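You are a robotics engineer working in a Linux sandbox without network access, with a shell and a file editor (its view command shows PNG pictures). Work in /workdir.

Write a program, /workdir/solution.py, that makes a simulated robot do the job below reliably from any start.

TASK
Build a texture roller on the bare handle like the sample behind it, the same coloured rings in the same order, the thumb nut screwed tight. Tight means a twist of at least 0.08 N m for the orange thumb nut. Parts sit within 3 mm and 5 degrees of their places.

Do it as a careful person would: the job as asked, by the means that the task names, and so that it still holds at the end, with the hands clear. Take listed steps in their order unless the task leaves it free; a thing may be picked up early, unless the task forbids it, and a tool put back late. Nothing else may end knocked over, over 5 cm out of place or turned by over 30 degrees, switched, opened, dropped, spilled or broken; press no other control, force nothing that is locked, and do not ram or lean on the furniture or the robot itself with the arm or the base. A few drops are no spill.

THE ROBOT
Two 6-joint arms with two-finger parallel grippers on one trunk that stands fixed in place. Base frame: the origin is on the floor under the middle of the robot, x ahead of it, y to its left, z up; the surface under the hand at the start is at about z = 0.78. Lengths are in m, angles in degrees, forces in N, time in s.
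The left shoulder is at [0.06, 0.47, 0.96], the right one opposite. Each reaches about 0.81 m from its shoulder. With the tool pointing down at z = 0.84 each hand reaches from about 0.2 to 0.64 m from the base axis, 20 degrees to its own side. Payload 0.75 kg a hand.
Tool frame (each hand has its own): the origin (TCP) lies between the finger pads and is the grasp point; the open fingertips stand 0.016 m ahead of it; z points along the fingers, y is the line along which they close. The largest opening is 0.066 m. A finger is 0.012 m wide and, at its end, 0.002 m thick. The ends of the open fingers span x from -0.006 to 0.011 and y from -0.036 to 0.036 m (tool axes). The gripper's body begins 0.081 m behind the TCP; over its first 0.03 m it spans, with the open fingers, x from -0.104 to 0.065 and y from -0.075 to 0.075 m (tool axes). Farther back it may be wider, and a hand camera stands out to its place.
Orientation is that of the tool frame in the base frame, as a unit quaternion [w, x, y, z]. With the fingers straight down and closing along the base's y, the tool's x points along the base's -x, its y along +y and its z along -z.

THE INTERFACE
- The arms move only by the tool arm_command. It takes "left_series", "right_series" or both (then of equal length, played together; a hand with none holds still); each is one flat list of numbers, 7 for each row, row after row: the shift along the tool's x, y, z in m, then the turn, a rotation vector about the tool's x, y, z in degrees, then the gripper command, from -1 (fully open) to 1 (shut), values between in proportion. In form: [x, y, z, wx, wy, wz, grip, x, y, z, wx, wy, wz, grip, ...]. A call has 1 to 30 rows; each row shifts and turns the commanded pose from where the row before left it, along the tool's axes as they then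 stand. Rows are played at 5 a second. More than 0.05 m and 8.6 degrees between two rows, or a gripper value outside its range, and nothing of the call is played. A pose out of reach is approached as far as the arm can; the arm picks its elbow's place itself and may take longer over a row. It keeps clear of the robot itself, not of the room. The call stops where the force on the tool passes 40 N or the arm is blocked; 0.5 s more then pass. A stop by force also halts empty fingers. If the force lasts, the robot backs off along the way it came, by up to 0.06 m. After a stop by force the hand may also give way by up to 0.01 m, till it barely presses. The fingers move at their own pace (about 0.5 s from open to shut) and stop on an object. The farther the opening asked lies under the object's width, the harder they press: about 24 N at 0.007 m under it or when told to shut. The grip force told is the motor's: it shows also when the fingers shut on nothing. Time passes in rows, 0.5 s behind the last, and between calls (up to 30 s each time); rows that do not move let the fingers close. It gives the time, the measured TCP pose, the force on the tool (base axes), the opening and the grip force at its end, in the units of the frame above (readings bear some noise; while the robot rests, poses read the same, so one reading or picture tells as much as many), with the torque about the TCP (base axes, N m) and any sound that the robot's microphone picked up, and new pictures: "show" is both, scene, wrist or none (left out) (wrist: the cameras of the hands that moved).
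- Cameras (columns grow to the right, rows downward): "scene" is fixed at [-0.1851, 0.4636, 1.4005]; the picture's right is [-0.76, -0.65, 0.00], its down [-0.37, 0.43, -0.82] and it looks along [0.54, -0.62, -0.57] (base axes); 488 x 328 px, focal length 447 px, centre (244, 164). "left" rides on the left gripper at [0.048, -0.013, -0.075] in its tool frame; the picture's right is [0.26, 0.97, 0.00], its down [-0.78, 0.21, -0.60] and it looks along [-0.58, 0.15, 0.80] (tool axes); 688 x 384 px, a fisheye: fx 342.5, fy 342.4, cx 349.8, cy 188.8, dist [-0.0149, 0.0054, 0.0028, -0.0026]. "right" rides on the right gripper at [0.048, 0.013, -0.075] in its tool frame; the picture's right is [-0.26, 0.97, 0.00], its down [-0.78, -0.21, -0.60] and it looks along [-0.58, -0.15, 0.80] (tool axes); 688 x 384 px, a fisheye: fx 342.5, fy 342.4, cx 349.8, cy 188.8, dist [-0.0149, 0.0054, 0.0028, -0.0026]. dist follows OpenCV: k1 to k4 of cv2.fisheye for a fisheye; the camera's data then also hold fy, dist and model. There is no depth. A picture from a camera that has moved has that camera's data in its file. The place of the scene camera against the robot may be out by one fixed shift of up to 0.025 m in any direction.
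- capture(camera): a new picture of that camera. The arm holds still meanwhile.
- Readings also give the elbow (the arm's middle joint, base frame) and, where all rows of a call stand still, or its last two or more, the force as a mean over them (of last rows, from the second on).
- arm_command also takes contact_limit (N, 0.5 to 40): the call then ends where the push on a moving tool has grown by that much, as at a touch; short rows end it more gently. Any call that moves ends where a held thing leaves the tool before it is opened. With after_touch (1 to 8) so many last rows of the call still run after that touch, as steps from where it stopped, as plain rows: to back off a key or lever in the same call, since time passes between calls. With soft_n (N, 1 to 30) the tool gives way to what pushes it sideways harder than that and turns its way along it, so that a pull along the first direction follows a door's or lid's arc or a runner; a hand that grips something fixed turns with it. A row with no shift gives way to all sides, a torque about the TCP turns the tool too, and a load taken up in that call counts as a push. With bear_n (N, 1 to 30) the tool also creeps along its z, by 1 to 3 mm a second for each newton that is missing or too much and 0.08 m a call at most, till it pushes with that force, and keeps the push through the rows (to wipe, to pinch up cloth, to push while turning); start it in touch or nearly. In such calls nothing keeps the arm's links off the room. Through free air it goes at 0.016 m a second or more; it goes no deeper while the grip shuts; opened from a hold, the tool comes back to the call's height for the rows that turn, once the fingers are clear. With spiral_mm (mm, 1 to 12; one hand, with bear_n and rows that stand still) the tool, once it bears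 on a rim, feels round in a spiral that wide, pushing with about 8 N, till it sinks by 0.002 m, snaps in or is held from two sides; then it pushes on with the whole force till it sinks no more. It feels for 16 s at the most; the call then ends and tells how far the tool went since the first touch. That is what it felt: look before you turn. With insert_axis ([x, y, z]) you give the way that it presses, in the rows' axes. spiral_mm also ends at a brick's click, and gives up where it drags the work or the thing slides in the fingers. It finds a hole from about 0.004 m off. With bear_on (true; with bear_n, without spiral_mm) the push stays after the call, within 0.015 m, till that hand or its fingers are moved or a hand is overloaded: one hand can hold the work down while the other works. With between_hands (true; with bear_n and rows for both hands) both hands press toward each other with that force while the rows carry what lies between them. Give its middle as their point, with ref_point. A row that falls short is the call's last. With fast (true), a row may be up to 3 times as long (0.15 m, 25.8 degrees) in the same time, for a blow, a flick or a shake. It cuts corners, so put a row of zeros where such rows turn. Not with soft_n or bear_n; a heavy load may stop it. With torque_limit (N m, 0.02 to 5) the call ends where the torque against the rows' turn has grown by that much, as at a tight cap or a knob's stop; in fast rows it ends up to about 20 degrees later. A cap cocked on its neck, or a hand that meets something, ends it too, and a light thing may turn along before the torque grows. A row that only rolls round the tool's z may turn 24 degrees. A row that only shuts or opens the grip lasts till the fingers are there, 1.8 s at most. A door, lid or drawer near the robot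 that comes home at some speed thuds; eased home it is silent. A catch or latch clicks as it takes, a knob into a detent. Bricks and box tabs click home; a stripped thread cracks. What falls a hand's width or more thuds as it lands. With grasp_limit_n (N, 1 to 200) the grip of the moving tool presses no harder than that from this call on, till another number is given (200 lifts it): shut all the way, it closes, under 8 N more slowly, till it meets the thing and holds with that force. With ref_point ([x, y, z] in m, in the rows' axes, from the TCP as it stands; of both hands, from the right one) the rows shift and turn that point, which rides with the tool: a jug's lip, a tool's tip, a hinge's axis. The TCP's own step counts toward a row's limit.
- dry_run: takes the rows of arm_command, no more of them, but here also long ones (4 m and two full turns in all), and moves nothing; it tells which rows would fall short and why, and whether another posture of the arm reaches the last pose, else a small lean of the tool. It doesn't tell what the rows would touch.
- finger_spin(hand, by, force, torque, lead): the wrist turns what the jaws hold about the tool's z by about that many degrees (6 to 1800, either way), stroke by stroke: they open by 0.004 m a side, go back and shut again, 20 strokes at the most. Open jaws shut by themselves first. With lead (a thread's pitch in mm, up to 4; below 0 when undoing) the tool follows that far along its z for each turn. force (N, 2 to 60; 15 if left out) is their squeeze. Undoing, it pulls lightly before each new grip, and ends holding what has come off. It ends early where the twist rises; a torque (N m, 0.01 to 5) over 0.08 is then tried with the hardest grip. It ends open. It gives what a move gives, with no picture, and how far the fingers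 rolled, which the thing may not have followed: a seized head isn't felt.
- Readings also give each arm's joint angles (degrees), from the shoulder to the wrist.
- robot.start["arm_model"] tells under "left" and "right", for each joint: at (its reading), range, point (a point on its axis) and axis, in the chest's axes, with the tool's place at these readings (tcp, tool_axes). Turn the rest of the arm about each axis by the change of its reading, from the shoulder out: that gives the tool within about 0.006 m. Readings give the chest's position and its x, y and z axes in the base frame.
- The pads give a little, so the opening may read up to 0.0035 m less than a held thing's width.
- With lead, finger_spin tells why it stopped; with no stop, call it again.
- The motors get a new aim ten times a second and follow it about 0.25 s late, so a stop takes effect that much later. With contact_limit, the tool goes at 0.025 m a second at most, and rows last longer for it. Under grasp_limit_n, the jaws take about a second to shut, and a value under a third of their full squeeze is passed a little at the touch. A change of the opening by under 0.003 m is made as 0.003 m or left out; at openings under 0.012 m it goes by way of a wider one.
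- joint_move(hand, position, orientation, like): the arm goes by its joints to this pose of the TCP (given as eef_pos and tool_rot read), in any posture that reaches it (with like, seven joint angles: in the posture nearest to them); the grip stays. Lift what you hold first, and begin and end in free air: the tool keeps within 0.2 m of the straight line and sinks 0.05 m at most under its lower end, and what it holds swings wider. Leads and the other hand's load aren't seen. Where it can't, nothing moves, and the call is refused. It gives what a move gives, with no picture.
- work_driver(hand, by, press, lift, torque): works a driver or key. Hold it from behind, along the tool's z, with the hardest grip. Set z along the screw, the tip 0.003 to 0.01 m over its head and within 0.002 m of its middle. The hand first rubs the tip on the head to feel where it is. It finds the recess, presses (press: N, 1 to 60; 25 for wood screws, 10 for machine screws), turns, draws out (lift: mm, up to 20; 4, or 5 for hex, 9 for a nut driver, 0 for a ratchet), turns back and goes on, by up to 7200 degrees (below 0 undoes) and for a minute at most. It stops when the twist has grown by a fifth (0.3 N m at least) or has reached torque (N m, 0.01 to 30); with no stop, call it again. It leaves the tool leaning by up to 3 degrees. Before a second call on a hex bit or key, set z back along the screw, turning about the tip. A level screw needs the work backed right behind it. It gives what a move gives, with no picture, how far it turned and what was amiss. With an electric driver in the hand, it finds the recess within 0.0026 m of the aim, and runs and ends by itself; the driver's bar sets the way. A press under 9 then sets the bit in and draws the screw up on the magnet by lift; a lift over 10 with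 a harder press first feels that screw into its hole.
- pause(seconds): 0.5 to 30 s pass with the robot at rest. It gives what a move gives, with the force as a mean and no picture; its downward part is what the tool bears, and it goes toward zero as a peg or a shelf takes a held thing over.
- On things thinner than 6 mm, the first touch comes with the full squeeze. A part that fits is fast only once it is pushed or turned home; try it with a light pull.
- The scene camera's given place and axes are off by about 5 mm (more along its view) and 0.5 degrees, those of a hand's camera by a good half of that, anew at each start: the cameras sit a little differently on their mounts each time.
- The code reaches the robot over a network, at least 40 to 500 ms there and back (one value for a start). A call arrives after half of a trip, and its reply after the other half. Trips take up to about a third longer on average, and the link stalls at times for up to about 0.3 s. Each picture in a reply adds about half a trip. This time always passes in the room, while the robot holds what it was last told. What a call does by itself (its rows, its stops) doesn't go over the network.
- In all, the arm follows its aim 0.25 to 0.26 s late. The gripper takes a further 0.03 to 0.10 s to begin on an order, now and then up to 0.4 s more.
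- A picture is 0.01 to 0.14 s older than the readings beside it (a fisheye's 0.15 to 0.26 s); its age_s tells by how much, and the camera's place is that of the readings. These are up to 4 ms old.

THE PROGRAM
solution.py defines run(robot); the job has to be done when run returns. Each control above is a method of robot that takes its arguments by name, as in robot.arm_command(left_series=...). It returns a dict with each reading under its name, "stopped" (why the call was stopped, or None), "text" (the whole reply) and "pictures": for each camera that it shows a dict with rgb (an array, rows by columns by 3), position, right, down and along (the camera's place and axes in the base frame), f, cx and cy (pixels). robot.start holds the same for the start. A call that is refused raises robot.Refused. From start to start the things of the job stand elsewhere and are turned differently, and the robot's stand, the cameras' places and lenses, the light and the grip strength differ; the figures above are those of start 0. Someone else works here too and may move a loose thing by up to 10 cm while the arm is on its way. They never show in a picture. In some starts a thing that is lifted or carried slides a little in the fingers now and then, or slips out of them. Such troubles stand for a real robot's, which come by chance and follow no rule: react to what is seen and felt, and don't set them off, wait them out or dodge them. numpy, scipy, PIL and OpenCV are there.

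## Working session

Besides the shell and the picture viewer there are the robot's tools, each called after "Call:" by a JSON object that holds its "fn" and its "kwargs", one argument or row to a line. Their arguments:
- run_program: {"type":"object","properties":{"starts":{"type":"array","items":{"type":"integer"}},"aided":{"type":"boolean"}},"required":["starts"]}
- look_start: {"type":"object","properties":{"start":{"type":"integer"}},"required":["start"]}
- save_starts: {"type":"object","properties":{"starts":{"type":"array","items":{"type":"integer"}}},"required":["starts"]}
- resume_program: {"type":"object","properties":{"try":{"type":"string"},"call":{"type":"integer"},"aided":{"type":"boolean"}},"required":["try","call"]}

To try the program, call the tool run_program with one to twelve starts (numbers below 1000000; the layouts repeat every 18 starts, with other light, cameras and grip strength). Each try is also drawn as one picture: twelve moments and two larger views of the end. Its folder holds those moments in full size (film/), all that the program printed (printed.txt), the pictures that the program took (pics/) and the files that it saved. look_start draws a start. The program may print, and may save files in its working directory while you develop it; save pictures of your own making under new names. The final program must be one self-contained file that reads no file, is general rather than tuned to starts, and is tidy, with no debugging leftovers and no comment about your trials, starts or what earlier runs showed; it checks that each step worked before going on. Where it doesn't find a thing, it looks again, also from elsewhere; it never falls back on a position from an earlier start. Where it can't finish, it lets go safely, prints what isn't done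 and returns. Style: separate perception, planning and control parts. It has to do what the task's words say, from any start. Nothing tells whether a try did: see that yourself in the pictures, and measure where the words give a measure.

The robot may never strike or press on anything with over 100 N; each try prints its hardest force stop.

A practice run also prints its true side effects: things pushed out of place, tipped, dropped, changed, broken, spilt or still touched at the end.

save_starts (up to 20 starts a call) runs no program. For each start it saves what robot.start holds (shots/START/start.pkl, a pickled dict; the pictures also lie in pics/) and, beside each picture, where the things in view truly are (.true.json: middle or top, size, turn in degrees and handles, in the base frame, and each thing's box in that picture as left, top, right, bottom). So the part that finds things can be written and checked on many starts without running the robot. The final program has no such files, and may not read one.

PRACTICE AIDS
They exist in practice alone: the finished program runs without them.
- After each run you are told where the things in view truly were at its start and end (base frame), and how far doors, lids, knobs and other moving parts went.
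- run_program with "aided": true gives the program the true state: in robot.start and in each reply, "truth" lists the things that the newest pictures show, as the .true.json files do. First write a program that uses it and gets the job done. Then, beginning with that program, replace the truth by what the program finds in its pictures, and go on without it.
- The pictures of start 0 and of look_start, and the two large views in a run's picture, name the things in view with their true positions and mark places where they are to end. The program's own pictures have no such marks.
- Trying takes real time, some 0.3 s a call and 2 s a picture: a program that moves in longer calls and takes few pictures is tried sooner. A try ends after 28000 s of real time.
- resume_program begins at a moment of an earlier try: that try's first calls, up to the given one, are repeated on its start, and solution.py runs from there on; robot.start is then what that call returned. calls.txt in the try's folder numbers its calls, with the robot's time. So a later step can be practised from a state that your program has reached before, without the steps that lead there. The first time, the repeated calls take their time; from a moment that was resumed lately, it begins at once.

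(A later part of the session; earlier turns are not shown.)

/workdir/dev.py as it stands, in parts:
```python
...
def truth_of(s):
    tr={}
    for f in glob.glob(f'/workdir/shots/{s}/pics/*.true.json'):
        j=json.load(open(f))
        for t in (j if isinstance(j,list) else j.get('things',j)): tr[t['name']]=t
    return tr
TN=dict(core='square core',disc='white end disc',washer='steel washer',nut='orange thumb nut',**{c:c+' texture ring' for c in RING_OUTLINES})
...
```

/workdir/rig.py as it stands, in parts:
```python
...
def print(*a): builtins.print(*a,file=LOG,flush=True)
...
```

```bash
cd /workdir; cat rig.py solution.py; ls start0/pics runs/011_start0 runs/011_start0/pics | head -60
```

```text
from dev import *
SC=np.r_[[MM]*3,[DEG]*3]
DOWN=np.diag([-1.,1,-1])
def tool(p,yaw=0,pitch=0): return pose(p,rotation(UP*yaw*DEG)@DOWN@rotation([0,pitch*DEG,0]))
class Rig:
    def __init__(s,robot,state=None):
        s.robot=robot;st=s.last=robot.start;s.n=0;s.log=[];s.g={h:-1 for h in HANDS};s.truth={}
        if state:
            s.sc,s.tools,s.cams,s.cmd,s.g=pickle.load(open(state,'rb'))
        else:
            s.sc,s.tools,s.cams=truth_scene(st)
            s.cmd={h:s.tools[h].chain.read_pose(st) for h in HANDS}
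            for h in HANDS: View(s.sc,s.cams[h],Picture(st['pictures'][h])).fit_fingers(st[h+'_grip_width'])
        s.th=s.sc.things
        for n,t in s.th.items():
            if n!='sample': t.shape=SHAPES[n]
    def keep(s,name):
        pickle.dump((s.sc,s.tools,s.cams,s.cmd,s.g),open(name+'.pkl','wb'));print('KEEP',name,'time',s.last['time_s'])
    def took(s,r):
        s.last=r
        for h in HANDS: s.tools[h].follow(r)
        for t in r.get('truth') or []: s.truth[t['name']]=t
        return r
    def tr(s,name):
        t=[v for k,v in s.truth.items() if name in k][0];return '%s %s yaw %s tilt %s z %s'%(name,t['centre'],t['yaw'],t['tilt'],t['foot_top_z'])
    def rd(s,h): return s.tools[h].chain.read_pose(s.last)
    def toread(s,h,T):
        t=s.tools[h];q=t.chain.solve(inverse(t.parent.pose)@T,t.joints+t.error)
        return t.chain.forward(q-t.error)[0]
    def play(s,h,Ts,g=None,still=1,step=.03,**kw):
        if g is not None: s.g[h]=g
        rows=[];C=s.cmd[h]
        for T in Ts:
            d=difference(T,C);n=max(1,int(np.ceil(max(np.linalg.norm(d[:3])/step,np.linalg.norm(d[3:])/(8*DEG)))));C0=C
            for k in range(1,n+1):
                N=displaced(C0,d*k/n);D=inverse(C)@N;rows.append(np.r_[D[:3,3],rotation_vector(D[:3,:3])/DEG,s.g[h]]);C=N
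        rows+=[np.r_[np.zeros(6),s.g[h]]]*still
        for k in range(0,len(rows),30):
            r=s.robot.arm_command(**{h+'_series':[float(x) for x in np.ravel(rows[k:k+30])]},**kw)
            if r['stopped']: print('   stopped:',r['stopped'])
        s.cmd[h]=C
        s.log.append((h,C,{k:v for k,v in r.items() if k not in('pictures','truth')}))
        return s.took(r)
    def dither(s,C,amp=(.012,.008,.005,.003,.0015)):
        return [displaced(C,np.r_[np.array([.5,.5,1])*a*(-1)**k,0,0,0]) for k,a in enumerate(amp)]+[C]
    def go(s,h,T,g=None,fix=0,tol=.7*MM,**kw):
        r=s.play(h,[displaced(s.toread(h,T),np.r_[0,0,.002,0,0,0])],g,**kw)
        for k in range(fix):
            e=difference(s.toread(h,T),s.rd(h))
            if np.linalg.norm(e[:3]*[1,1,.4])<tol and np.linalg.norm(e[3:])<.5*DEG: break
            r=s.play(h,[displaced(s.cmd[h],e*.8)])
        return r
    def look(s,h,tag='',held=None,save=True):
        r=s.robot.capture(camera=h)
        for t in r.get('truth') or []: s.truth[t['name']]=t
        pic=Picture(r['pictures'][h]);v=View(s.sc,s.cams[h],pic);v.hide_fingers(s.last[h+'_grip_width'])
        prior=s.sc.state.copy();th=s.sc.solids();T0=s.cams[h].pose
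        v.align(v.outlines(th))
        if np.abs(s.sc.state-prior).max()>.02: v.align(v.outlines(th))
        v.refine(v.outlines(th),prior,(4,3,3));o=v.outlines(th);s.sc.cov=v.refine(o,prior,(2,2,1.5))
        s.n+=1
        if save: cv2.imwrite('o%03d_%s.jpg'%(s.n,tag),overlay(v,o))
        return o
    def state(s,h,tag=''):
        r=s.last
        print(tag,'tcp',s.tools[h].pose[:3,3]*1000,'cmd-read',difference(s.cmd[h],s.rd(h))/SC,'F',r[h+'_force'],'M',r[h+'_moment'],'w',r[h+'_grip_width'],r[h+'_finger_force'],'t',r['time_s'])

    def servo(s,h,goal,gain=.8,dz=None,**kw):
        e=difference(s.toread(h,goal),s.rd(h))*gain
        if dz is not None: e[2]=dz
        return s.play(h,[displaced(s.cmd[h],e)],**kw)
import builtins
LOG=open('log.txt','w') if __name__!='__main__' and 'runs' in __import__('os').getcwd() else None
def print(*a): builtins.print(*a,file=LOG,flush=True)
TN=dict(core='square core',disc='white end disc',washer='steel washer',nut='orange thumb nut',**{c:c+' texture ring' for c in RING_OUTLINES})
def pick(R,h,name,tipz,yaw=None,x=.0035,open_to=.018,**kw):
    c=R.th[name];w=.016 if name=='core' else c.shape.width
    if yaw is None: yaw=wrap(heading(c.pose),np.pi/2)/DEG
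    G=lambda dz=0: tool(c.pose[:3,3]+[0,0,tipz+.016+dz],yaw)@pose([-x,0,0])
    R.play(h,[displaced(R.cmd[h],np.r_[0,0,max(0,.935-R.tools[h].pose[2,3]),0,0,0]),R.toread(h,G(.935-G()[2,3]))])
    R.go(h,G(.03),g=max(-1,1-(w+open_to)/.033));R.look(h,'hover')
    for j in range(12):
        e=difference(G(),R.tools[h].pose)
        if np.abs(e[:2]).max()<.0012 and abs(e[2])<.001: break
        R.servo(h,G(),.8)
    R.look(h,'at');print(name,'at',j,difference(G(),R.tools[h].pose)/SC)
    R.play(h,[],g=1,still=4,**kw);c.attach(R.tools[h],spread(2,1,2,4));R.look(h,'shut');R.state(h,' shut')
    print(' in hand',c.relative[:3,3]*1000,c.relative[:3,2]/DEG,R.tr(TN[name]))
    R.play(h,[displaced(R.cmd[h],np.r_[0,0,.94-R.tools[h].pose[2,3],0,0,0])]);c.loosen(spread(1,1,2,2));R.look(h,'up')
    print(' in hand',c.relative[:3,3]*1000,c.relative[:3,2]/DEG,R.tr(TN[name]))
def put(R,h,name,yaw,zhover,zrel,seat,release=True):
    c=R.th[name];H=R.th['handle']
    def rel(): return (inverse(H.pose)@c.pose)[:3,3]*1000
    yaw=heading(c.pose)+(0 if yaw is None else wrap(yaw-heading(c.pose),np.pi/2))
    def goal(z): return H.pose@upright(0,0,z,yaw)@inverse(c.relative)
    R.go(h,goal(.122),fix=1);c.loosen(spread(.3,.3,.3,.3));R.look(h,'over')
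    for j in range(10):
        if np.abs(rel()[:2]).max()<.8 and abs(rel()[2]-zhover)<2: break
        R.servo(h,goal(zhover/1000))
    c.loosen(spread(.1,.1,.1,.1));R.look(h,'al');print(' aligned',j,rel(),R.tr(TN[name]))
    for j in range(22):
        if rel()[2]<zrel: break
        R.servo(h,goal(rel()[2]/1000),.6,dz=-.0025);print('   ',rel(),R.last[h+'_force'])
    c.loosen(spread(.5,.5,1,1));R.look(h,'dn');print(' down',rel(),R.tr(TN[name]),R.tr('core'),R.tr('handle'))
    if not release: return
    r=R.play(h,[],g=1-(R.last[h+'_grip_width']+.008)/.033,still=3);print([l for l in r['text'].split('\n') if 'ound' in l])
    c.put(H,upright(0,0,seat,heading(c.pose)),spread(.5,.5,1,3))
    R.play(h,[displaced(R.cmd[h],np.r_[0,0,.935-R.tools[h].pose[2,3],0,0,0])]);R.th['core'].loosen(spread(.3,.1,.3,3));R.look(h,'rel')
    print(' released',rel(),c.pose[:2,2]/DEG,R.tr(TN[name]),R.tr('core'),R.tr('handle'))
import sys; sys.path.insert(0,'/workdir')
from rig import *
def run(robot):
    R=Rig(robot,'/workdir/runs/010_start0/rel.pkl');th=R.th;h='right';c=th['nut'];H=th['handle'];t=R.tools[h]
    def rel(): return (inverse(H.pose)@c.pose)[:3,3]*1000
    def roll(a,g,step=23,**kw):
        n=int(np.ceil(abs(a)/step));rows=[0,0,0,0,0,a/n,g]*n
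        r=robot.arm_command(**{h+'_series':rows},**kw);R.took(r);R.cmd[h]=R.cmd[h]@pose(R=rotation(UP*a*DEG));return r
    def q7(): return t.joints[5]/DEG
    def want(x=.0005):
        T=H.pose@upright(0,0,rel()[2]/1000+.019);return T@pose(R=rotation(UP*(heading(t.pose)-heading(T)+np.pi))@DOWN)@pose([-x,0,0])
    def centre(x=.0005):
        for j in range(10):
            e=difference(want(x),t.pose)
            if np.linalg.norm(e[:2])<.0007 and e[2]>-.0015 and np.linalg.norm(e[3:5])<.7*DEG: break
            R.servo(h,want(x),.7,dz=min(0,e[2]*.5))
        print('centre',j,difference(want(x),t.pose)/SC,rel(),R.tr('nut'),R.tr('handle'));R.state(h)
    for k in range(7):
        roll(-150-q7(),R.g[h]);c.loosen(spread(.1,.5,.3,1));R.look(h,'back')
        centre()
        R.play(h,[],g=1,still=3)
        r=roll(300,1,torque_limit=.1);print('    q7',q7(),r[h+'_moment'],r[h+'_force'],r['stopped'],r['time_s'])
        R.play(h,[],g=1-.037/.033,still=3);c.loosen(spread(.1,1,.3,1));H.loosen(spread(.5,.1,1,.1));R.look(h,'turned');print(' turned',rel(),R.tr('nut'),R.tr('handle'))
    roll(-100-q7(),R.g[h]);R.look(h,'back');R.keep('near')
    centre(.003);R.play(h,[],g=1,still=3)
    for i in range(70):
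        T=R.cmd[h]@pose([.003,0,0])@pose(R=rotation(UP*2*DEG))@pose([-.003,0,0])
        r=R.play(h,[T],still=2)
        print(i,round(q7(),1),difference(R.cmd[h],R.rd(h))/SC,r[h+'_moment'],r[h+'_grip_width'],r['stopped'],[l for l in r['text'].split('\n') if 'ound' in l],end='') if 0 else None
        R.truth.update({x['name']:x for x in robot.capture(camera=h)['truth']}) if r[h+'_moment'][2]>.06 or i%5==0 else None
        print(i,round(q7(),1),difference(R.cmd[h],R.rd(h))/SC,r[h+'_moment'],r[h+'_grip_width'],r['stopped'],[l for l in r['text'].split('\n') if 'ound' in l],R.tr('nut'),R.tr('handle')[22:])
        if r['stopped']: break
runs/011_start0:
calls.txt
film
film.png
log.txt
near.pkl
o001_back.jpg
o002_turned.jpg
o003_back.jpg
o004_turned.jpg
o005_back.jpg
o006_turned.jpg
o007_back.jpg
o008_turned.jpg
o009_back.jpg
o010_turned.jpg
o011_back.jpg
o012_turned.jpg
o013_back.jpg
o014_turned.jpg
o015_back.jpg
pics
printed.txt
solution.py

runs/011_start0/pics:
377_right.json
377_right.png
379_right.json
379_right.png
386_right.json
386_right.png
389_right.json
389_right.png
396_right.json
396_right.png
398_right.json
398_right.png
406_right.json
406_right.png
408_right.json
408_right.png
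412_right.json
412_right.png
414_right.json
414_right.png
419_right.json
419_right.png
421_right.json
421_right.png
425_right.json
425_right.png
427_right.json
427_right.png
438_right.json
438_right.png
440_right.json
440_right.png
449_right.json
449_right.png
```

View /workdir/start0/pics/000_scene.png

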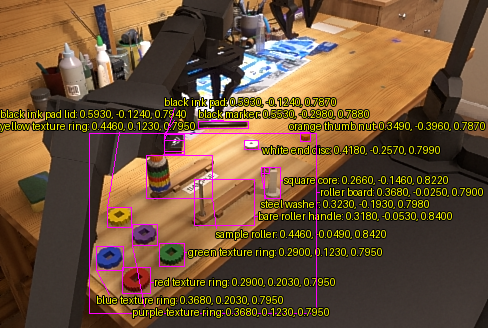

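```bash
cd /workdir; python - <<'E'
from dev import *
for s in range(18):
    tr=truth_of(s);b=np.array(tr['roller board']['centre'])
    print(s,'board',b[:2].round(3),'yaw',tr['roller board'].get('yaw'),' '.join('%s(%d,%d)'%(n,*((np.array(tr[TN[n]]['centre'])-b)[:2]*1000)) for n in TN if TN[n] in tr))
print(json.dumps(truth_of(0),indent=None)[:5000])
E
```

```text
0 board [ 0.37 -0.03] yaw -90.0 core(-101,-121) disc(49,-232) washer(-44,-168) nut(-19,-371) green(-78,148) yellow(78,148) purple(0,148) red(-78,228) black(78,228) blue(0,228)
1 board [0.42 0.07] yaw -90.0 core(-47,-360) disc(50,-231) washer(-44,-167) nut(-39,-266) green(-77,148) yellow(78,148) purple(0,148) red(-77,227) black(78,227) blue(0,227)
2 board [ 0.42 -0.03] yaw -90.0 core(-102,-16) disc(50,-232) washer(-44,-168) nut(-24,-249) green(-77,148) yellow(78,148) purple(0,148) red(-77,228) black(78,228) blue(0,228)
3 board [ 0.37 -0.07] yaw -90.0 core(-107,45) disc(49,-231) washer(-44,-167) nut(19,-304) green(-78,148) yellow(78,148) purple(0,148) red(-78,227) black(78,227) blue(0,227)
4 board [0.52 0.07] yaw -90.0 core(-99,-295) disc(49,-231) washer(-45,-167) nut(-33,-343) green(-78,148) yellow(77,148) purple(0,148) red(-78,227) black(77,227) blue(0,227)
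5 board [0.52 0.03] yaw -90.0 core(37,-329) disc(49,-231) washer(-45,-167) nut(-94,-355) green(-78,148) yellow(77,148) red(-78,228) black(77,228) blue(0,228)
6 board [ 0.37 -0.03] yaw -90.0 core(-25,-221) disc(49,-232) washer(-44,-168) nut(7,-299) green(-78,148) yellow(78,148) purple(0,148) red(-78,228) black(78,228) blue(0,228)
7 board [0.47 0.03] yaw -90.0 core(-105,-225) disc(49,-231) washer(-45,-167) nut(78,-300) green(-78,148) yellow(78,148) purple(0,148) red(-78,228) black(78,228) blue(0,228)
8 board [0.37 0.07] yaw -90.0 core(-100,-39) disc(49,-231) washer(-44,-167) nut(-26,-250) green(-78,148) yellow(78,148) purple(0,148) red(-78,227) black(78,227) blue(0,227)
9 board [0.37 0.03] yaw -90.0 core(-80,-255) disc(49,-231) washer(-44,-167) nut(52,-330) green(-78,148) yellow(78,148) purple(0,148) red(-78,228) black(78,228) blue(0,228)
10 board [ 0.37 -0.03] yaw -90.0 core(18,20) disc(49,-232) washer(-44,-168) nut(-26,-313) green(-78,148) yellow(78,148) purple(0,148) red(-78,228) black(78,228) blue(0,228)
11 board [0.52 0.12] yaw -90.0 core(-102,-220) disc(49,-231) washer(-45,-167) nut(-52,-360) green(-78,148) yellow(77,148) purple(0,148) red(-78,227) black(77,227) blue(0,227)
12 board [0.47 0.03] yaw -90.0 core(-76,-334) disc(49,-231) washer(-45,-167) nut(-45,-231) green(-78,148) yellow(78,148) purple(0,148) red(-78,228) black(78,228) blue(0,228)
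13 board [0.47 0.07] yaw -90.0 core(-115,-142) disc(49,-231) washer(-45,-167) nut(59,-302) green(-78,148) yellow(78,148) purple(0,148) red(-78,227) black(78,227) blue(0,227)
14 board [0.52 0.03] yaw -90.0 core(6,-22) disc(49,-231) washer(-45,-167) nut(-34,-269) green(-78,148) yellow(77,148) purple(0,148) red(-78,228) black(77,228) blue(0,228)
15 board [0.47 0.07] yaw -90.0 core(84,-158) disc(49,-231) washer(-45,-167) nut(-45,-231) green(-78,148) yellow(78,148) purple(0,148) red(-78,227) black(78,227) blue(0,227)
16 board [0.37 0.07] yaw -90.0 core(-114,-217) disc(49,-231) washer(-44,-167) nut(26,-296) green(-78,148) yellow(78,148) purple(0,148) red(-78,227) black(78,227) blue(0,227)
17 board [ 0.47 -0.03] yaw -90.0 core(18,20) disc(49,-232) washer(-45,-168) nut(27,-319) green(-78,148) yellow(78,148) purple(0,148) red(-78,228) black(78,228) blue(0,228)
{"square core": {"name": "square core", "centre": [0.266, -0.146, 0.822], "size": [0.036, 0.036, 0.065], "yaw": -45.0, "tilt": 0, "foot_top_z": [0.789, 0.854], "box": [113, -80, 190, -22]}, "blue texture ring": {"name": "blue texture ring", "centre": [0.368, 0.203, 0.795], "size": [0.045, 0.045, 0.012], "yaw": -90.0, "tilt": 0, "foot_top_z": [0.789, 0.801], "box": [444, 95, 486, 136]}, "yellow texture ring": {"name": "yellow texture ring", "centre": [0.446, 0.123, 0.795], "size": [0.045, 0.045, 0.012], "yaw": -90.0, "tilt": 0, "foot_top_z": [0.789, 0.801], "box": [356, 133, 397, 171]}, "red texture ring": {"name": "red texture ring", "centre": [0.29, 0.203, 0.795], "size": [0.045, 0.045, 0.012], "yaw": -90.0, "tilt": 0, "foot_top_z": [0.789, 0.801], "box": [471, 31, 519, 80]}, "green texture ring": {"name": "green texture ring", "centre": [0.29, 0.123, 0.795], "size": [0.045, 0.045, 0.012], "yaw": -90.0, "tilt": 0, "foot_top_z":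 [0.789, 0.801], "box": [404, 4, 457, 55]}, "black texture ring": {"name": "black texture ring", "centre": [0.446, 0.203, 0.795], "size": [0.045, 0.045, 0.012], "yaw": -90.0, "tilt": 0, "foot_top_z": [0.789, 0.801], "box": [417, 148, 448, 183]}, "white end disc": {"name": "white end disc", "centre": [0.418, -0.257, 0.799], "size": [0.036, 0.036, 0.005], "yaw": -90.0, "tilt": 0, "foot_top_z": [0.797, 0.802], "box": [56, 57, 88, 94]}, "steel washer": {"name": "steel washer", "centre": [0.323, -0.193, 0.798], "size": [0.02, 0.02, 0.003], "yaw": -90.0, "tilt": 0, "foot_top_z": [0.797, 0.8], "box": [102, -15, 127, 12]}, "orange thumb nut": {"name": "orange thumb nut", "centre": [0.349, -0.396, 0.787], "size": [0.026, 0.026, 0.014], "yaw": -26.0, "tilt": 0, "foot_top_z": [0.78, 0.794], "box": [-13, -4, 17, 35]}, "bare roller handle": {"name": "bare roller handle", "centre": [0.318, -0.053, 0.84], "size": [0.165, 0.028, 0.102], "yaw": -90.0, "tilt": 0, "foot_top_z": [0.789, 0.891], "box": [149, -34, 334, 75]}, "sample roller": {"name": "sample roller", "centre": [0.446, -0.049, 0.842], "size": [0.173, 0.045, 0.106], "yaw": -90.0, "tilt": 0, "foot_top_z": [0.789, 0.895], "box": [154, 87, 306, 202]}, "roller board": {"name": "roller board", "centre": [0.368, -0.025, 0.79], "size": [0.54, 0.24, 0.019], "yaw": -90.0, "tilt": 0, "foot_top_z": [0.78, 0.799], "box": [-5, -129, 550, 191]}, "purple texture ring": {"name": "purple texture ring", "centre": [0.368, 0.123, 0.795], "size": [0.045, 0.045, 0.012], "yaw": -90.0, "tilt": 0, "foot_top_z": [0.789, 0.801], "box": [379, 73, 424, 118]}, "black marker": {"name": "black marker", "centre": [0.553, -0.298, 0.788], "size": [0.135, 0.015, 0.015], "yaw": -137.0, "tilt": 0, "foot_top_z": [0.779, 0.796], "box": [35, 116, 60, 139]}, "black ink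 pad lid": {"name": "black ink pad lid", "centre": [0.593, -0.124, 0.794], "size": [0.092, 0.064, 0.011], "yaw": -138.0, "tilt": 0, "foot_top_z": [0.789, 0.8], "box": [196, 207, 208, 222]}, "black ink pad": {"name": "black ink pad", "centre": [0.593, -0.124, 0.787], "size": [0.092, 0.064, 0.014], "yaw": -138.0, "tilt": 0, "foot_top_z": [0.78, 0.794]}}
```

```bash
cd /workdir; ls runs/007_start0 runs/008_start0 runs/009_start0 runs/010_start0 | tr '\n' ' '; cat mont.py; cat runs/008_start0/solution.py; head -c 5000 runs/008_start0/log.txt
```

```text
runs/007_start0: calls.txt film film.png log.txt o001_.jpg o002_al.jpg o003_dn.jpg o004_rel.jpg o005_re.jpg o006_sh.jpg o007_up.jpg o008_al.jpg o009_dn.jpg o010_rel.jpg o011_re.jpg o012_sh.jpg o013_up.jpg o014_al.jpg o015_dn.jpg o016_rel.jpg o017_re.jpg o018_sh.jpg o019_up.jpg o020_al.jpg o021_dn.jpg o022_rel.jpg o023_re.jpg o024_sh.jpg o025_up.jpg o026_al.jpg o027_dn.jpg o028_rel.jpg o029_re.jpg o030_sh.jpg o031_up.jpg o032_al.jpg o033_dn.jpg o034_rel.jpg o035_re.jpg o036_sh.jpg o037_up.jpg pics printed.txt solution.py  runs/008_start0: calls.txt core.pkl disc.pkl film film.png log.txt nut.pkl o001_.jpg o002_over.jpg o003_al.jpg o004_dn.jpg o005_rel.jpg o006_cal.jpg o007_cal.jpg o008_cal.jpg o009_cal.jpg o010_hover.jpg o011_at.jpg o012_shut.jpg o013_up.jpg o014_over.jpg o015_al.jpg o016_dn.jpg o017_rel.jpg o018_hover.jpg o019_at.jpg o020_shut.jpg o021_up.jpg o022_over.jpg o023_al.jpg o024_dn.jpg o025_rel.jpg o026_hover.jpg o027_at.jpg o028_shut.jpg o029_up.jpg o030_over.jpg o031_al.jpg o032_dn.jpg o033_rel.jpg o034_hover.jpg o035_at.jpg o036_shut.jpg o037_up.jpg o038_over.jpg o039_al.jpg o040_dn.jpg o041_rel.jpg o042_hover.jpg o043_at.jpg o044_shut.jpg o045_up.jpg o046_over.jpg o047_al.jpg o048_dn.jpg o049_rel.jpg o050_hover.jpg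 o051_at.jpg o052_shut.jpg o053_up.jpg o054_over.jpg o055_al.jpg o056_dn.jpg o057_rel.jpg o058_hover.jpg o059_at.jpg o060_shut.jpg o061_up.jpg o062_over.jpg o063_al.jpg o064_dn.jpg o065_rel.jpg o066_hover.jpg o067_at.jpg o068_shut.jpg o069_up.jpg pics printed.txt rings.pkl solution.py washer.pkl  runs/009_start0: calls.txt film film.png hover.pkl log.txt o001_.jpg o002_over.jpg o003_al.jpg o004_dn.jpg o005_dn.jpg o006_dn.jpg o007_dn.jpg o008_dn.jpg o009_dn.jpg o010_spin.jpg o011_spin.jpg o012_spin.jpg o013_spin.jpg on.pkl pics printed.txt solution.py  runs/010_start0: calls.txt film film.png log.txt o001_rel.jpg o002_back.jpg o003_turned.jpg o004_back.jpg o005_turned.jpg o006_back.jpg o007_turned.jpg o008_back.jpg o009_turned.jpg o010_back.jpg o011_turned.jpg o012_back.jpg o013_turned.jpg o014_back.jpg o015_turned.jpg o016_back.jpg o017_turned.jpg pics printed.txt rel.pkl solution.py tight.pkl import sys, cv2, numpy as np
def mont(files,out,cols,scale=1.0):
    ims=[cv2.imread(f) for f in files]
    h=max(i.shape[0] for i in ims); w=max(i.shape[1] for i in ims)
    rows=(len(ims)+cols-1)//cols
    M=np.zeros((rows*h,cols*w,3),np.uint8)
    for k,i in enumerate(ims):
        M[k//cols*h:k//cols*h+i.shape[0],k%cols*w:k%cols*w+i.shape[1]]=i
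    if scale!=1: M=cv2.resize(M,None,fx=scale,fy=scale,interpolation=cv2.INTER_CUBIC if scale>1 else cv2.INTER_AREA)
    cv2.imwrite(out,M)
if __name__=='__main__':
    mont(sys.argv[4:],sys.argv[1],int(sys.argv[2]),float(sys.argv[3]))
import sys; sys.path.insert(0,'/workdir')
from rig import *
def run(robot):
    R=Rig(robot,'/workdir/runs/006_start0/a.pkl');th=R.th;h='right';c=th['core'];H=th['handle']
    c.loosen(spread(1,1,1,1));R.look(h)
    put(R,h,'core',None,105,95,.0185)
    R.go('right',tool([.32,-.26,1.0]));h='left'
    for p,y in (((.30,.14,1.0),0),((.33,.10,.95),-60),((.33,.04,.94),40),((.30,.02,.94),0)):
        R.go(h,tool(p,y));R.look(h,'cal')
    R.keep('core')
    for k,n in enumerate(ORDER):
        pick(R,h,n,.003);put(R,h,n,heading(c.pose),100,75,.0226+.012*k)
    R.go('left',tool([.30,.26,1.0]));R.keep('rings');h='right'
    pick(R,h,'disc',-.001,0);put(R,h,'disc',None,105,95,.0835);R.keep('disc')
    pick(R,h,'washer',-.002,0);put(R,h,'washer',None,105,95,.0885);R.keep('washer')
    pick(R,h,'nut',.004,0,x=0);R.keep('nut')
 aligned 5 [  0.39   0.74 106.63] square core [0.318, 0.015, 0.927] yaw -45.0 tilt 1 z [0.894, 0.96]
    [ -0.73  -0.7  101.87] [10.3, 17.8, 1.9]
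    [ -0.57  -0.36 102.04] [3.3, 6.1, 0.0]
    [  0.34   0.94 102.21] [5.7, 9.1, 0.8]
    [-0.55 -0.69 98.68] [-3.3, -6.2, -4.7]
    [ 0.23  1.28 98.94] [5.9, 10.9, 1.8]
    [-0.05  0.72 96.25] [3.2, 7.1, 0.5]
    [-0.38  0.15 93.65] [5.1, 9.4, 2.0]
 down [-0.32  0.17 93.73] square core [0.317, 0.014, 0.915] yaw -45.0 tilt 1 z [0.882, 0.948] core [0.317, 0.014, 0.915] yaw -45.0 tilt 1 z [0.882, 0.948] handle [0.318, -0.053, 0.84] yaw -90.0 tilt 0 z [0.789, 0.891]
[]
 released [-0.48 -0.11 18.63] [0.13 0.11] square core [0.317, 0.015, 0.84] yaw -45.0 tilt 0 z [0.807, 0.872] core [0.317, 0.015, 0.84] yaw -45.0 tilt 0 z [0.807, 0.872] handle [0.318, -0.053, 0.84] yaw -90.0 tilt 0 z [0.789, 0.891]
KEEP core time 75.0
blue at 3 [-0.74 -0.53 -0.74 -0.04  0.13 -0.11]
 shut tcp [371.9 204.  808.5] cmd-read [-2.87  1.17 -5.41  0.69  0.54  0.13] F [0.5, -0.5, 6.5] M [0.07, 0.17, -0.08] w 0.0438 24.6 t 84.8
 in hand [ 4.12  0.08 19.13] [  0.08  -0.09 -57.3 ] blue texture ring [0.368, 0.204, 0.795] yaw -90.0 tilt 0 z [0.789, 0.801]
 in hand [ 4.1   0.1  19.21] [  0.33  -0.33 -57.29] blue texture ring [0.365, 0.207, 0.914] yaw -88.0 tilt 2 z [0.907, 0.921]
 aligned 2 [  0.6   -0.58 101.66] blue texture ring [0.319, 0.014, 0.895] yaw -45.0 tilt 1 z [0.889, 0.902]
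    [ 0.13  0.32 98.61] [2.2, -1.4, 3.0]
    [ 0.35  0.22 95.42] [2.4, -2.8, 2.8]
    [ 0.66 -0.25 95.11] [2.1, -2.2, 4.1]
    [ 0.51  0.17 92.84] [1.6, -2.8, 2.7]
    [ 1.89  1.14 89.25] [-3.1, 4.9, 0.3]
    [ 1.48 -0.15 86.48] [2.4, -2.5, 3.4]
    [ 0.21  0.2  83.02] [2.8, -4.1, 3.7]
    [ 0.12  0.47 82.07] [-1.5, 2.2, 1.9]
    [-0.29  0.78 79.26] [-1.8, 3.0, 1.8]
    [-0.59 -0.45 76.35] [-1.0, 3.8, 2.4]
    [-0.22 -1.63 75.05] [1.2, -1.5, 2.8]
    [-0.79 -0.74 70.84] [-2.8, 5.2, 0.7]
 down [-0.78 -0.91 72.  ] blue texture ring [0.317, 0.014, 0.865] yaw -45.0 tilt 0 z [0.858, 0.871] core [0.318, 0.014, 0.84] yaw -45.0 tilt 0 z [0.807, 0.872] handle [0.318, -0.053, 0.84] yaw -90.0 tilt 0 z [0.789, 0.891]
[]
 released [-0.31 -0.58 23.02] [-0.63 -0.25] blue texture ring [0.318, 0.014, 0.818] yaw -45.0 tilt 0 z [0.812, 0.824] core [0.318, 0.014, 0.84] yaw -45.0 tilt 0 z [0.807, 0.872] handle [0.318, -0.053, 0.84] yaw -90.0 tilt 0 z [0.789, 0.891]
yellow at 2 [-2.19  0.77 -2.56  0.21  0.4   0.11]
 shut tcp [449.92 123.4  806.53] cmd-read [-1.02  0.72 -3.41  0.54 -0.    0.07] F [-1.6, 0.7, 2.4] M [0.01, -0.07, -0.07] w 0.0438 24.4 t 117.3
 in hand [ 3.93  0.17 17.43] [  0.21  -0.34 -57.29] yellow texture ring [0.446, 0.123, 0.795] yaw -90.0 tilt 0 z [0.789, 0.801]
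 in hand [ 3.9   0.2  17.52] [  0.41  -0.41 -57.29] yellow texture ring [0.444, 0.127, 0.913] yaw -88.0 tilt 2 z [0.906, 0.92]
 aligned 3 [ 0.64 -0.71 99.4 ] yellow texture ring [0.319, 0.014, 0.894] yaw -45.0 tilt 0 z [0.887, 0.9]
    [ 1.9   0.54 98.36] [0.9, -1.6, 3.6]
    [ 0.81  1.08 94.92] [0.0, -0.1, 3.2]
    [-0.17  0.72 90.04] [-0.2, 0.3, 1.7]
    [-0.85  1.83 87.74] [-4.0, 6.7, -0.5]
    [-0.7   1.83 86.16] [-3.7, 5.5, 1.0]
    [ 0.56 -0.29 82.86] [-3.3, 6.5, 1.2]
    [ 1.41 -1.43 82.57] [0.3, -0.1, 3.6]
    [ 0.29 -1.62 79.85] [1.3, -1.9, 4.1]
    [ 0.08 -1.3  77.67] [1.6, -2.2, 4.3]
    [-1.49  1.15 71.48] [-5.6, 9.8, 0.2]
 down [-0.84  0.49 71.3 ] yellow texture ring [0.316, 0.016, 0.866] yaw -46.0 tilt 0 z [0.859, 0.872] core [0.317, 0.015, 0.84] yaw -46.0 tilt 1 z [0.807, 0.873] handle [0.317, -0.053, 0.84] yaw -90.0 tilt 1 z [0.789, 0.891]
[]
 released [-0.65 -0.05 34.86] [-0.54 -0.3 ] yellow texture ring [0.317, 0.015, 0.83] yaw -47.0 tilt 0 z [0.824, 0.836] core [0.317, 0.015, 0.84] yaw -47.0 tilt 0 z [0.807, 0.872] handle [0.318, -0.053, 0.84] yaw -90.0 tilt 0 z [0.789, 0.891]
red at 3 [ 0.16 -1.06  0.55 -0.15 -0.27 -0.17]
 shut tcp [292.93 204.47 807.54] cmd-read [-1.23  2.39 -4.79  0.75  0.22  0.1 ] F [-0.4, -0.1, 3.2] M [0.12, 0.15, -0.01] w 0.0438 24.6 t 149.8
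 in hand [ 3.25  0.11 17.94] [  0.54  -0.16 -57.29] red texture ring [0.29, 0.204, 0.795] yaw -90.0 tilt 0 z [0.789, 0.801]
 in hand [ 3.2   0.15 18.  ] [  0.67  -0.44 -57.29] red texture ring [0.292, 0.211, 0.915] yaw -88.0 tilt 2 z [0.908, 0.922]
 aligned 3 [-0.63 -0.87 99.97] red texture ring [0.317, 0.014, 0.894] yaw -47.0 tilt 0 z [0.888, 0.9]
    [ 0.66  0.57 96.88] [1.4, -2.0, 3.2]
    [ 0.52  0.35 94.13] [1.4, -2.3, 3.5]
    [ 0.29  0.88 90.52] [2.0, -2.7, 3.1]
    [ 0.76  0.15 89.34] [1.3, -3.3, 3.8]
    [ 0.55  0.33 87.03] [-0.3, 1.5, 2.4]
    [ 0.36  0.42 85.62] [1.1, -1.5, 3.0]
    [ 0.41  0.4  83.09] [0.4, -2.3, 4.1]
    [-0.73  1.67 77.7 ] [-6.0, 7.8, -0.6]
    [-0.23 -0.78 75.58] [1.2, -2.5, 2.8]
    [-0.07 -0.85 74.76] [1.6, -1.8, 3.7]
 down [-0.39 -1.06 74.8 ] red texture ring [0.318, 0.014, 0.869] yaw -47.0 tilt 1 z [0.863, 0.875] core [0.318, 0.015, 0.84] yaw -47.0 tilt 1 z [0.807, 0.873] handle [0.318, -0.052, 0.84] yaw -90.0 tilt 0 z [0.789, 0.891]
[]
 released [-
```

```bash
cd /workdir/runs/008_start0; python ../../mont.py ../../v/m.jpg 3 0.45 o002_over.jpg o004_dn.jpg o005_rel.jpg o010_hover.jpg o013_up.jpg o016_dn.jpg o050_hover.jpg o052_shut.jpg o056_dn.jpg o058_hover.jpg o064_dn.jpg o069_up.jpg; cd ../007_start0; cat solution.py; head -c 3000 log.txt
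```

```text
import sys; sys.path.insert(0,'/workdir')
from rig import *
def run(robot):
    R=Rig(robot,'/workdir/runs/006_start0/a.pkl');th=R.th;h='right';c=th['core'];H=th['handle']
    rng=np.random.default_rng(1)
    def rel(): return (inverse(H.pose)@c.pose)[:3,3]*1000
    c.loosen(spread(1,1,1,1));R.look(h);print('hand',c.relative[:3,3]*1000)
    for trial in range(6):
        A=H.pose;yaw=heading(c.pose)
        def goal(z): return A@upright(0,0,z,yaw)@inverse(c.relative)
        for j in range(8):
            if np.abs(rel()[:2]).max()<.8 and abs(rel()[2]-105)<2: break
            R.servo(h,goal(.105))
        R.look(h,'al');print('trial',trial,'aligned',j,rel(),R.tr('core'))
        for j in range(20):
            if rel()[2]<95.0: break
            R.servo(h,goal(rel()[2]/1000),.6,dz=-.002);print('   ',rel())
        R.look(h,'dn');print(' down',rel(),R.tr('core'))
        R.play(h,[],g=1-.019/.033,still=3);c.attach(H,spread(1,2,2,3));robot.capture(camera=h);r=robot.capture(camera=h);R.truth.update({t['name']:t for t in r['truth']})
        print(' released',R.last[h+'_grip_width'],R.tr('core'),R.tr('handle'))
        C=R.cmd[h]
        for k,a in enumerate((.003,.005,.007)):
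            if R.truth['square core']['foot_top_z'][0]<.87: break
            R.play(h,[C@pose([0,y,0]) for y in(a,a,-a,-a,0)]);r=robot.capture(camera=h);R.truth.update({t['name']:t for t in r['truth']})
            print(' wiggled',a,R.tr('core'),R.tr('handle'))
        z=R.truth['square core']['foot_top_z'][0]-.789
        c.put(H,upright(0,0,z,np.radians(R.truth['square core']['yaw'])),spread(.5,1,1,2));R.play(h,[],g=0);R.look(h,'rel');print(' seen',rel())
        G=tool(c.pose[:3,3]+[0,0,.065+.016-.020],wrap(heading(c.pose)+.5,np.pi/2)/DEG-.5/DEG)@pose([-.0035,0,0])
        R.go(h,G,fix=5);R.look(h,'re');R.play(h,[],g=1,still=4);c.attach(R.tools[h],spread(2,1,2,3));R.look(h,'sh');yaw=heading(c.pose)
        for j in range(40):
            if rel()[2]>104: break
            R.servo(h,goal(rel()[2]/1000),.6,dz=.008)
        c.loosen(spread(1,1,1,1));H.loosen(spread(.5,.01,.2,.2));R.look(h,'up');print(' up',rel(),R.tr('core'),R.tr('handle'))
hand [ 3.87 -0.26 60.35]
trial 0 aligned 1 [  0.22   0.63 105.21] core [0.318, 0.015, 0.926] yaw -45.0 tilt 1 z [0.893, 0.959]
    [  0.08   0.11 102.68]
    [  0.01  -0.45 104.63]
    [  0.01  -0.44 104.72]
    [  0.17  -0.14 104.69]
    [  0.89   0.97 104.24]
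    [  0.56   0.89 100.47]
    [  0.53   0.77 100.28]
    [-0.25 -1.14 99.63]
    [-0.25 -1.03 99.56]
    [ 0.85  1.41 94.74]
 down [ 0.91  1.36 94.77] core [0.319, 0.015, 0.915] yaw -45.0 tilt 1 z [0.883, 0.948]
 released 0.019 core [0.318, 0.015, 0.84] yaw -44.0 tilt 0 z [0.807, 0.872] handle [0.318, -0.053, 0.84] yaw -90.0 tilt 0 z [0.789, 0.891]
 seen [-0.29 -0.44 18.56]
 up [  0.02   1.04 106.69] core [0.318, 0.015, 0.927] yaw -44.0 tilt 1 z [0.894, 0.96] handle [0.318, -0.053, 0.84] yaw -90.0 tilt 0 z [0.789, 0.891]
trial 1 aligned 3 [  0.4    0.64 105.09] core [0.319, 0.015, 0.925] yaw -44.0 tilt 0 z [0.893, 0.958]
    [  0.16   0.29 105.19]
    [  0.43   0.83 105.13]
    [  0.21   0.09 103.69]
    [ -0.1   -0.13 102.16]
    [ 0.04 -0.38 97.26]
    [-0.56 -1.39 93.63]
 down [-0.57 -1.29 93.49] core [0.318, 0.013, 0.914] yaw -44.0 tilt 0 z [0.881, 0.947]
 released 0.019 core [0.318, 0.015, 0.84] yaw -34.0 tilt 0 z [0.807, 0.872] handle [0.318, -0.053, 0.84] yaw -90.0 tilt 0 z [0.789, 0.891]
 seen [-0.42 -0.17 18.43]
 up [  1.37   0.85 107.99] core [0.319, 0.015, 0.929] yaw -35.0 tilt 1 z [0.896, 0.962] handle [0.318, -0.052, 0.84] yaw -90.0 tilt 0 z [0.789, 0.891]
trial 2 aligned 3 [ -0.6   -0.91 104.92] core [0.317, 0.014, 0.926] yaw -34.0 tilt 0 z [0.893, 0.959]
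    [ -0.51  -0.59 105.41]
    [  0.01   0.42 101.8 ]
    [-0.54  0.51 99.76]
    [-0.1  -0.25 97.14]
    [-0.43 -0.32 94.74]
 down [-0.15 -0.28 94.78] core [0.318, 0.015, 0.916] yaw -34.0 tilt 0 z [0.883, 0.949]
 released 0.019 core [0.318, 0.015, 0.84] yaw -28.0 tilt 0 z [0.807, 0.872] handle [0.318, -0.052, 0.84] yaw -90.0 tilt 0 z [0.789, 0.891]
 seen [-0.1  -0.09 18.43]
 up [  0.81   0.24 113.68] core [0.319, 0.015, 0.935] yaw -28.0 tilt 1 z [0.902, 0.968] handle [0.318, -0.052, 0.84] yaw -90.0 tilt 0 z [0.789, 0.891]
trial 3 aligned 5 [  0.62   0.35 103.57] core [0.319, 0.015, 0.924] yaw -28.0 tilt 0 z [0.892, 0.957]
    [-0.63 -0.03 99.22]
    [-0.76 -0.19 99.02]
    [-0.36  0.38 97.54]
    [-0.77 -0.5  92.84]
 down [-0.88 -0.41 92.86] core [0.317, 0.015, 0.914] yaw -28.0 tilt 0 z [0.881, 0.947]
 released 0.019 core [0.318, 0.015, 0.84] yaw -32.0 tilt 0 z [0.807, 0.872] handle [0.318, -0.052, 0.84] yaw -90.0 tilt 0 z [0.789, 0.891]
 seen [ 0.22 -0.2  18.55]
 up [ -0.96  -0.27 110.06] core [0.318, 0.015, 0.932] yaw -32.0 tilt 0 z [0.899, 0.965] handle [0.318, -0.052, 0.84] yaw -90.0 tilt 0 z [0.789, 0.891]
trial 4 aligned 6 [  0.32  -0.17 106.03] core [0.319, 0.015, 0.927] yaw -32.0 tilt 0 z [0.894, 0.959]
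    [ -0.7   -0.68 103.04]
    [ -0.98  -0.58 101.13]
    [  0.58   1.99 100.23]
    [-0.42  0.34 93.85]
 down [-0.28  0.04 93.69] core [0.318, 0.015, 0.914] yaw -31.0 tilt 0 z [0.882, 0.947]
 released 0.019 core [0
```

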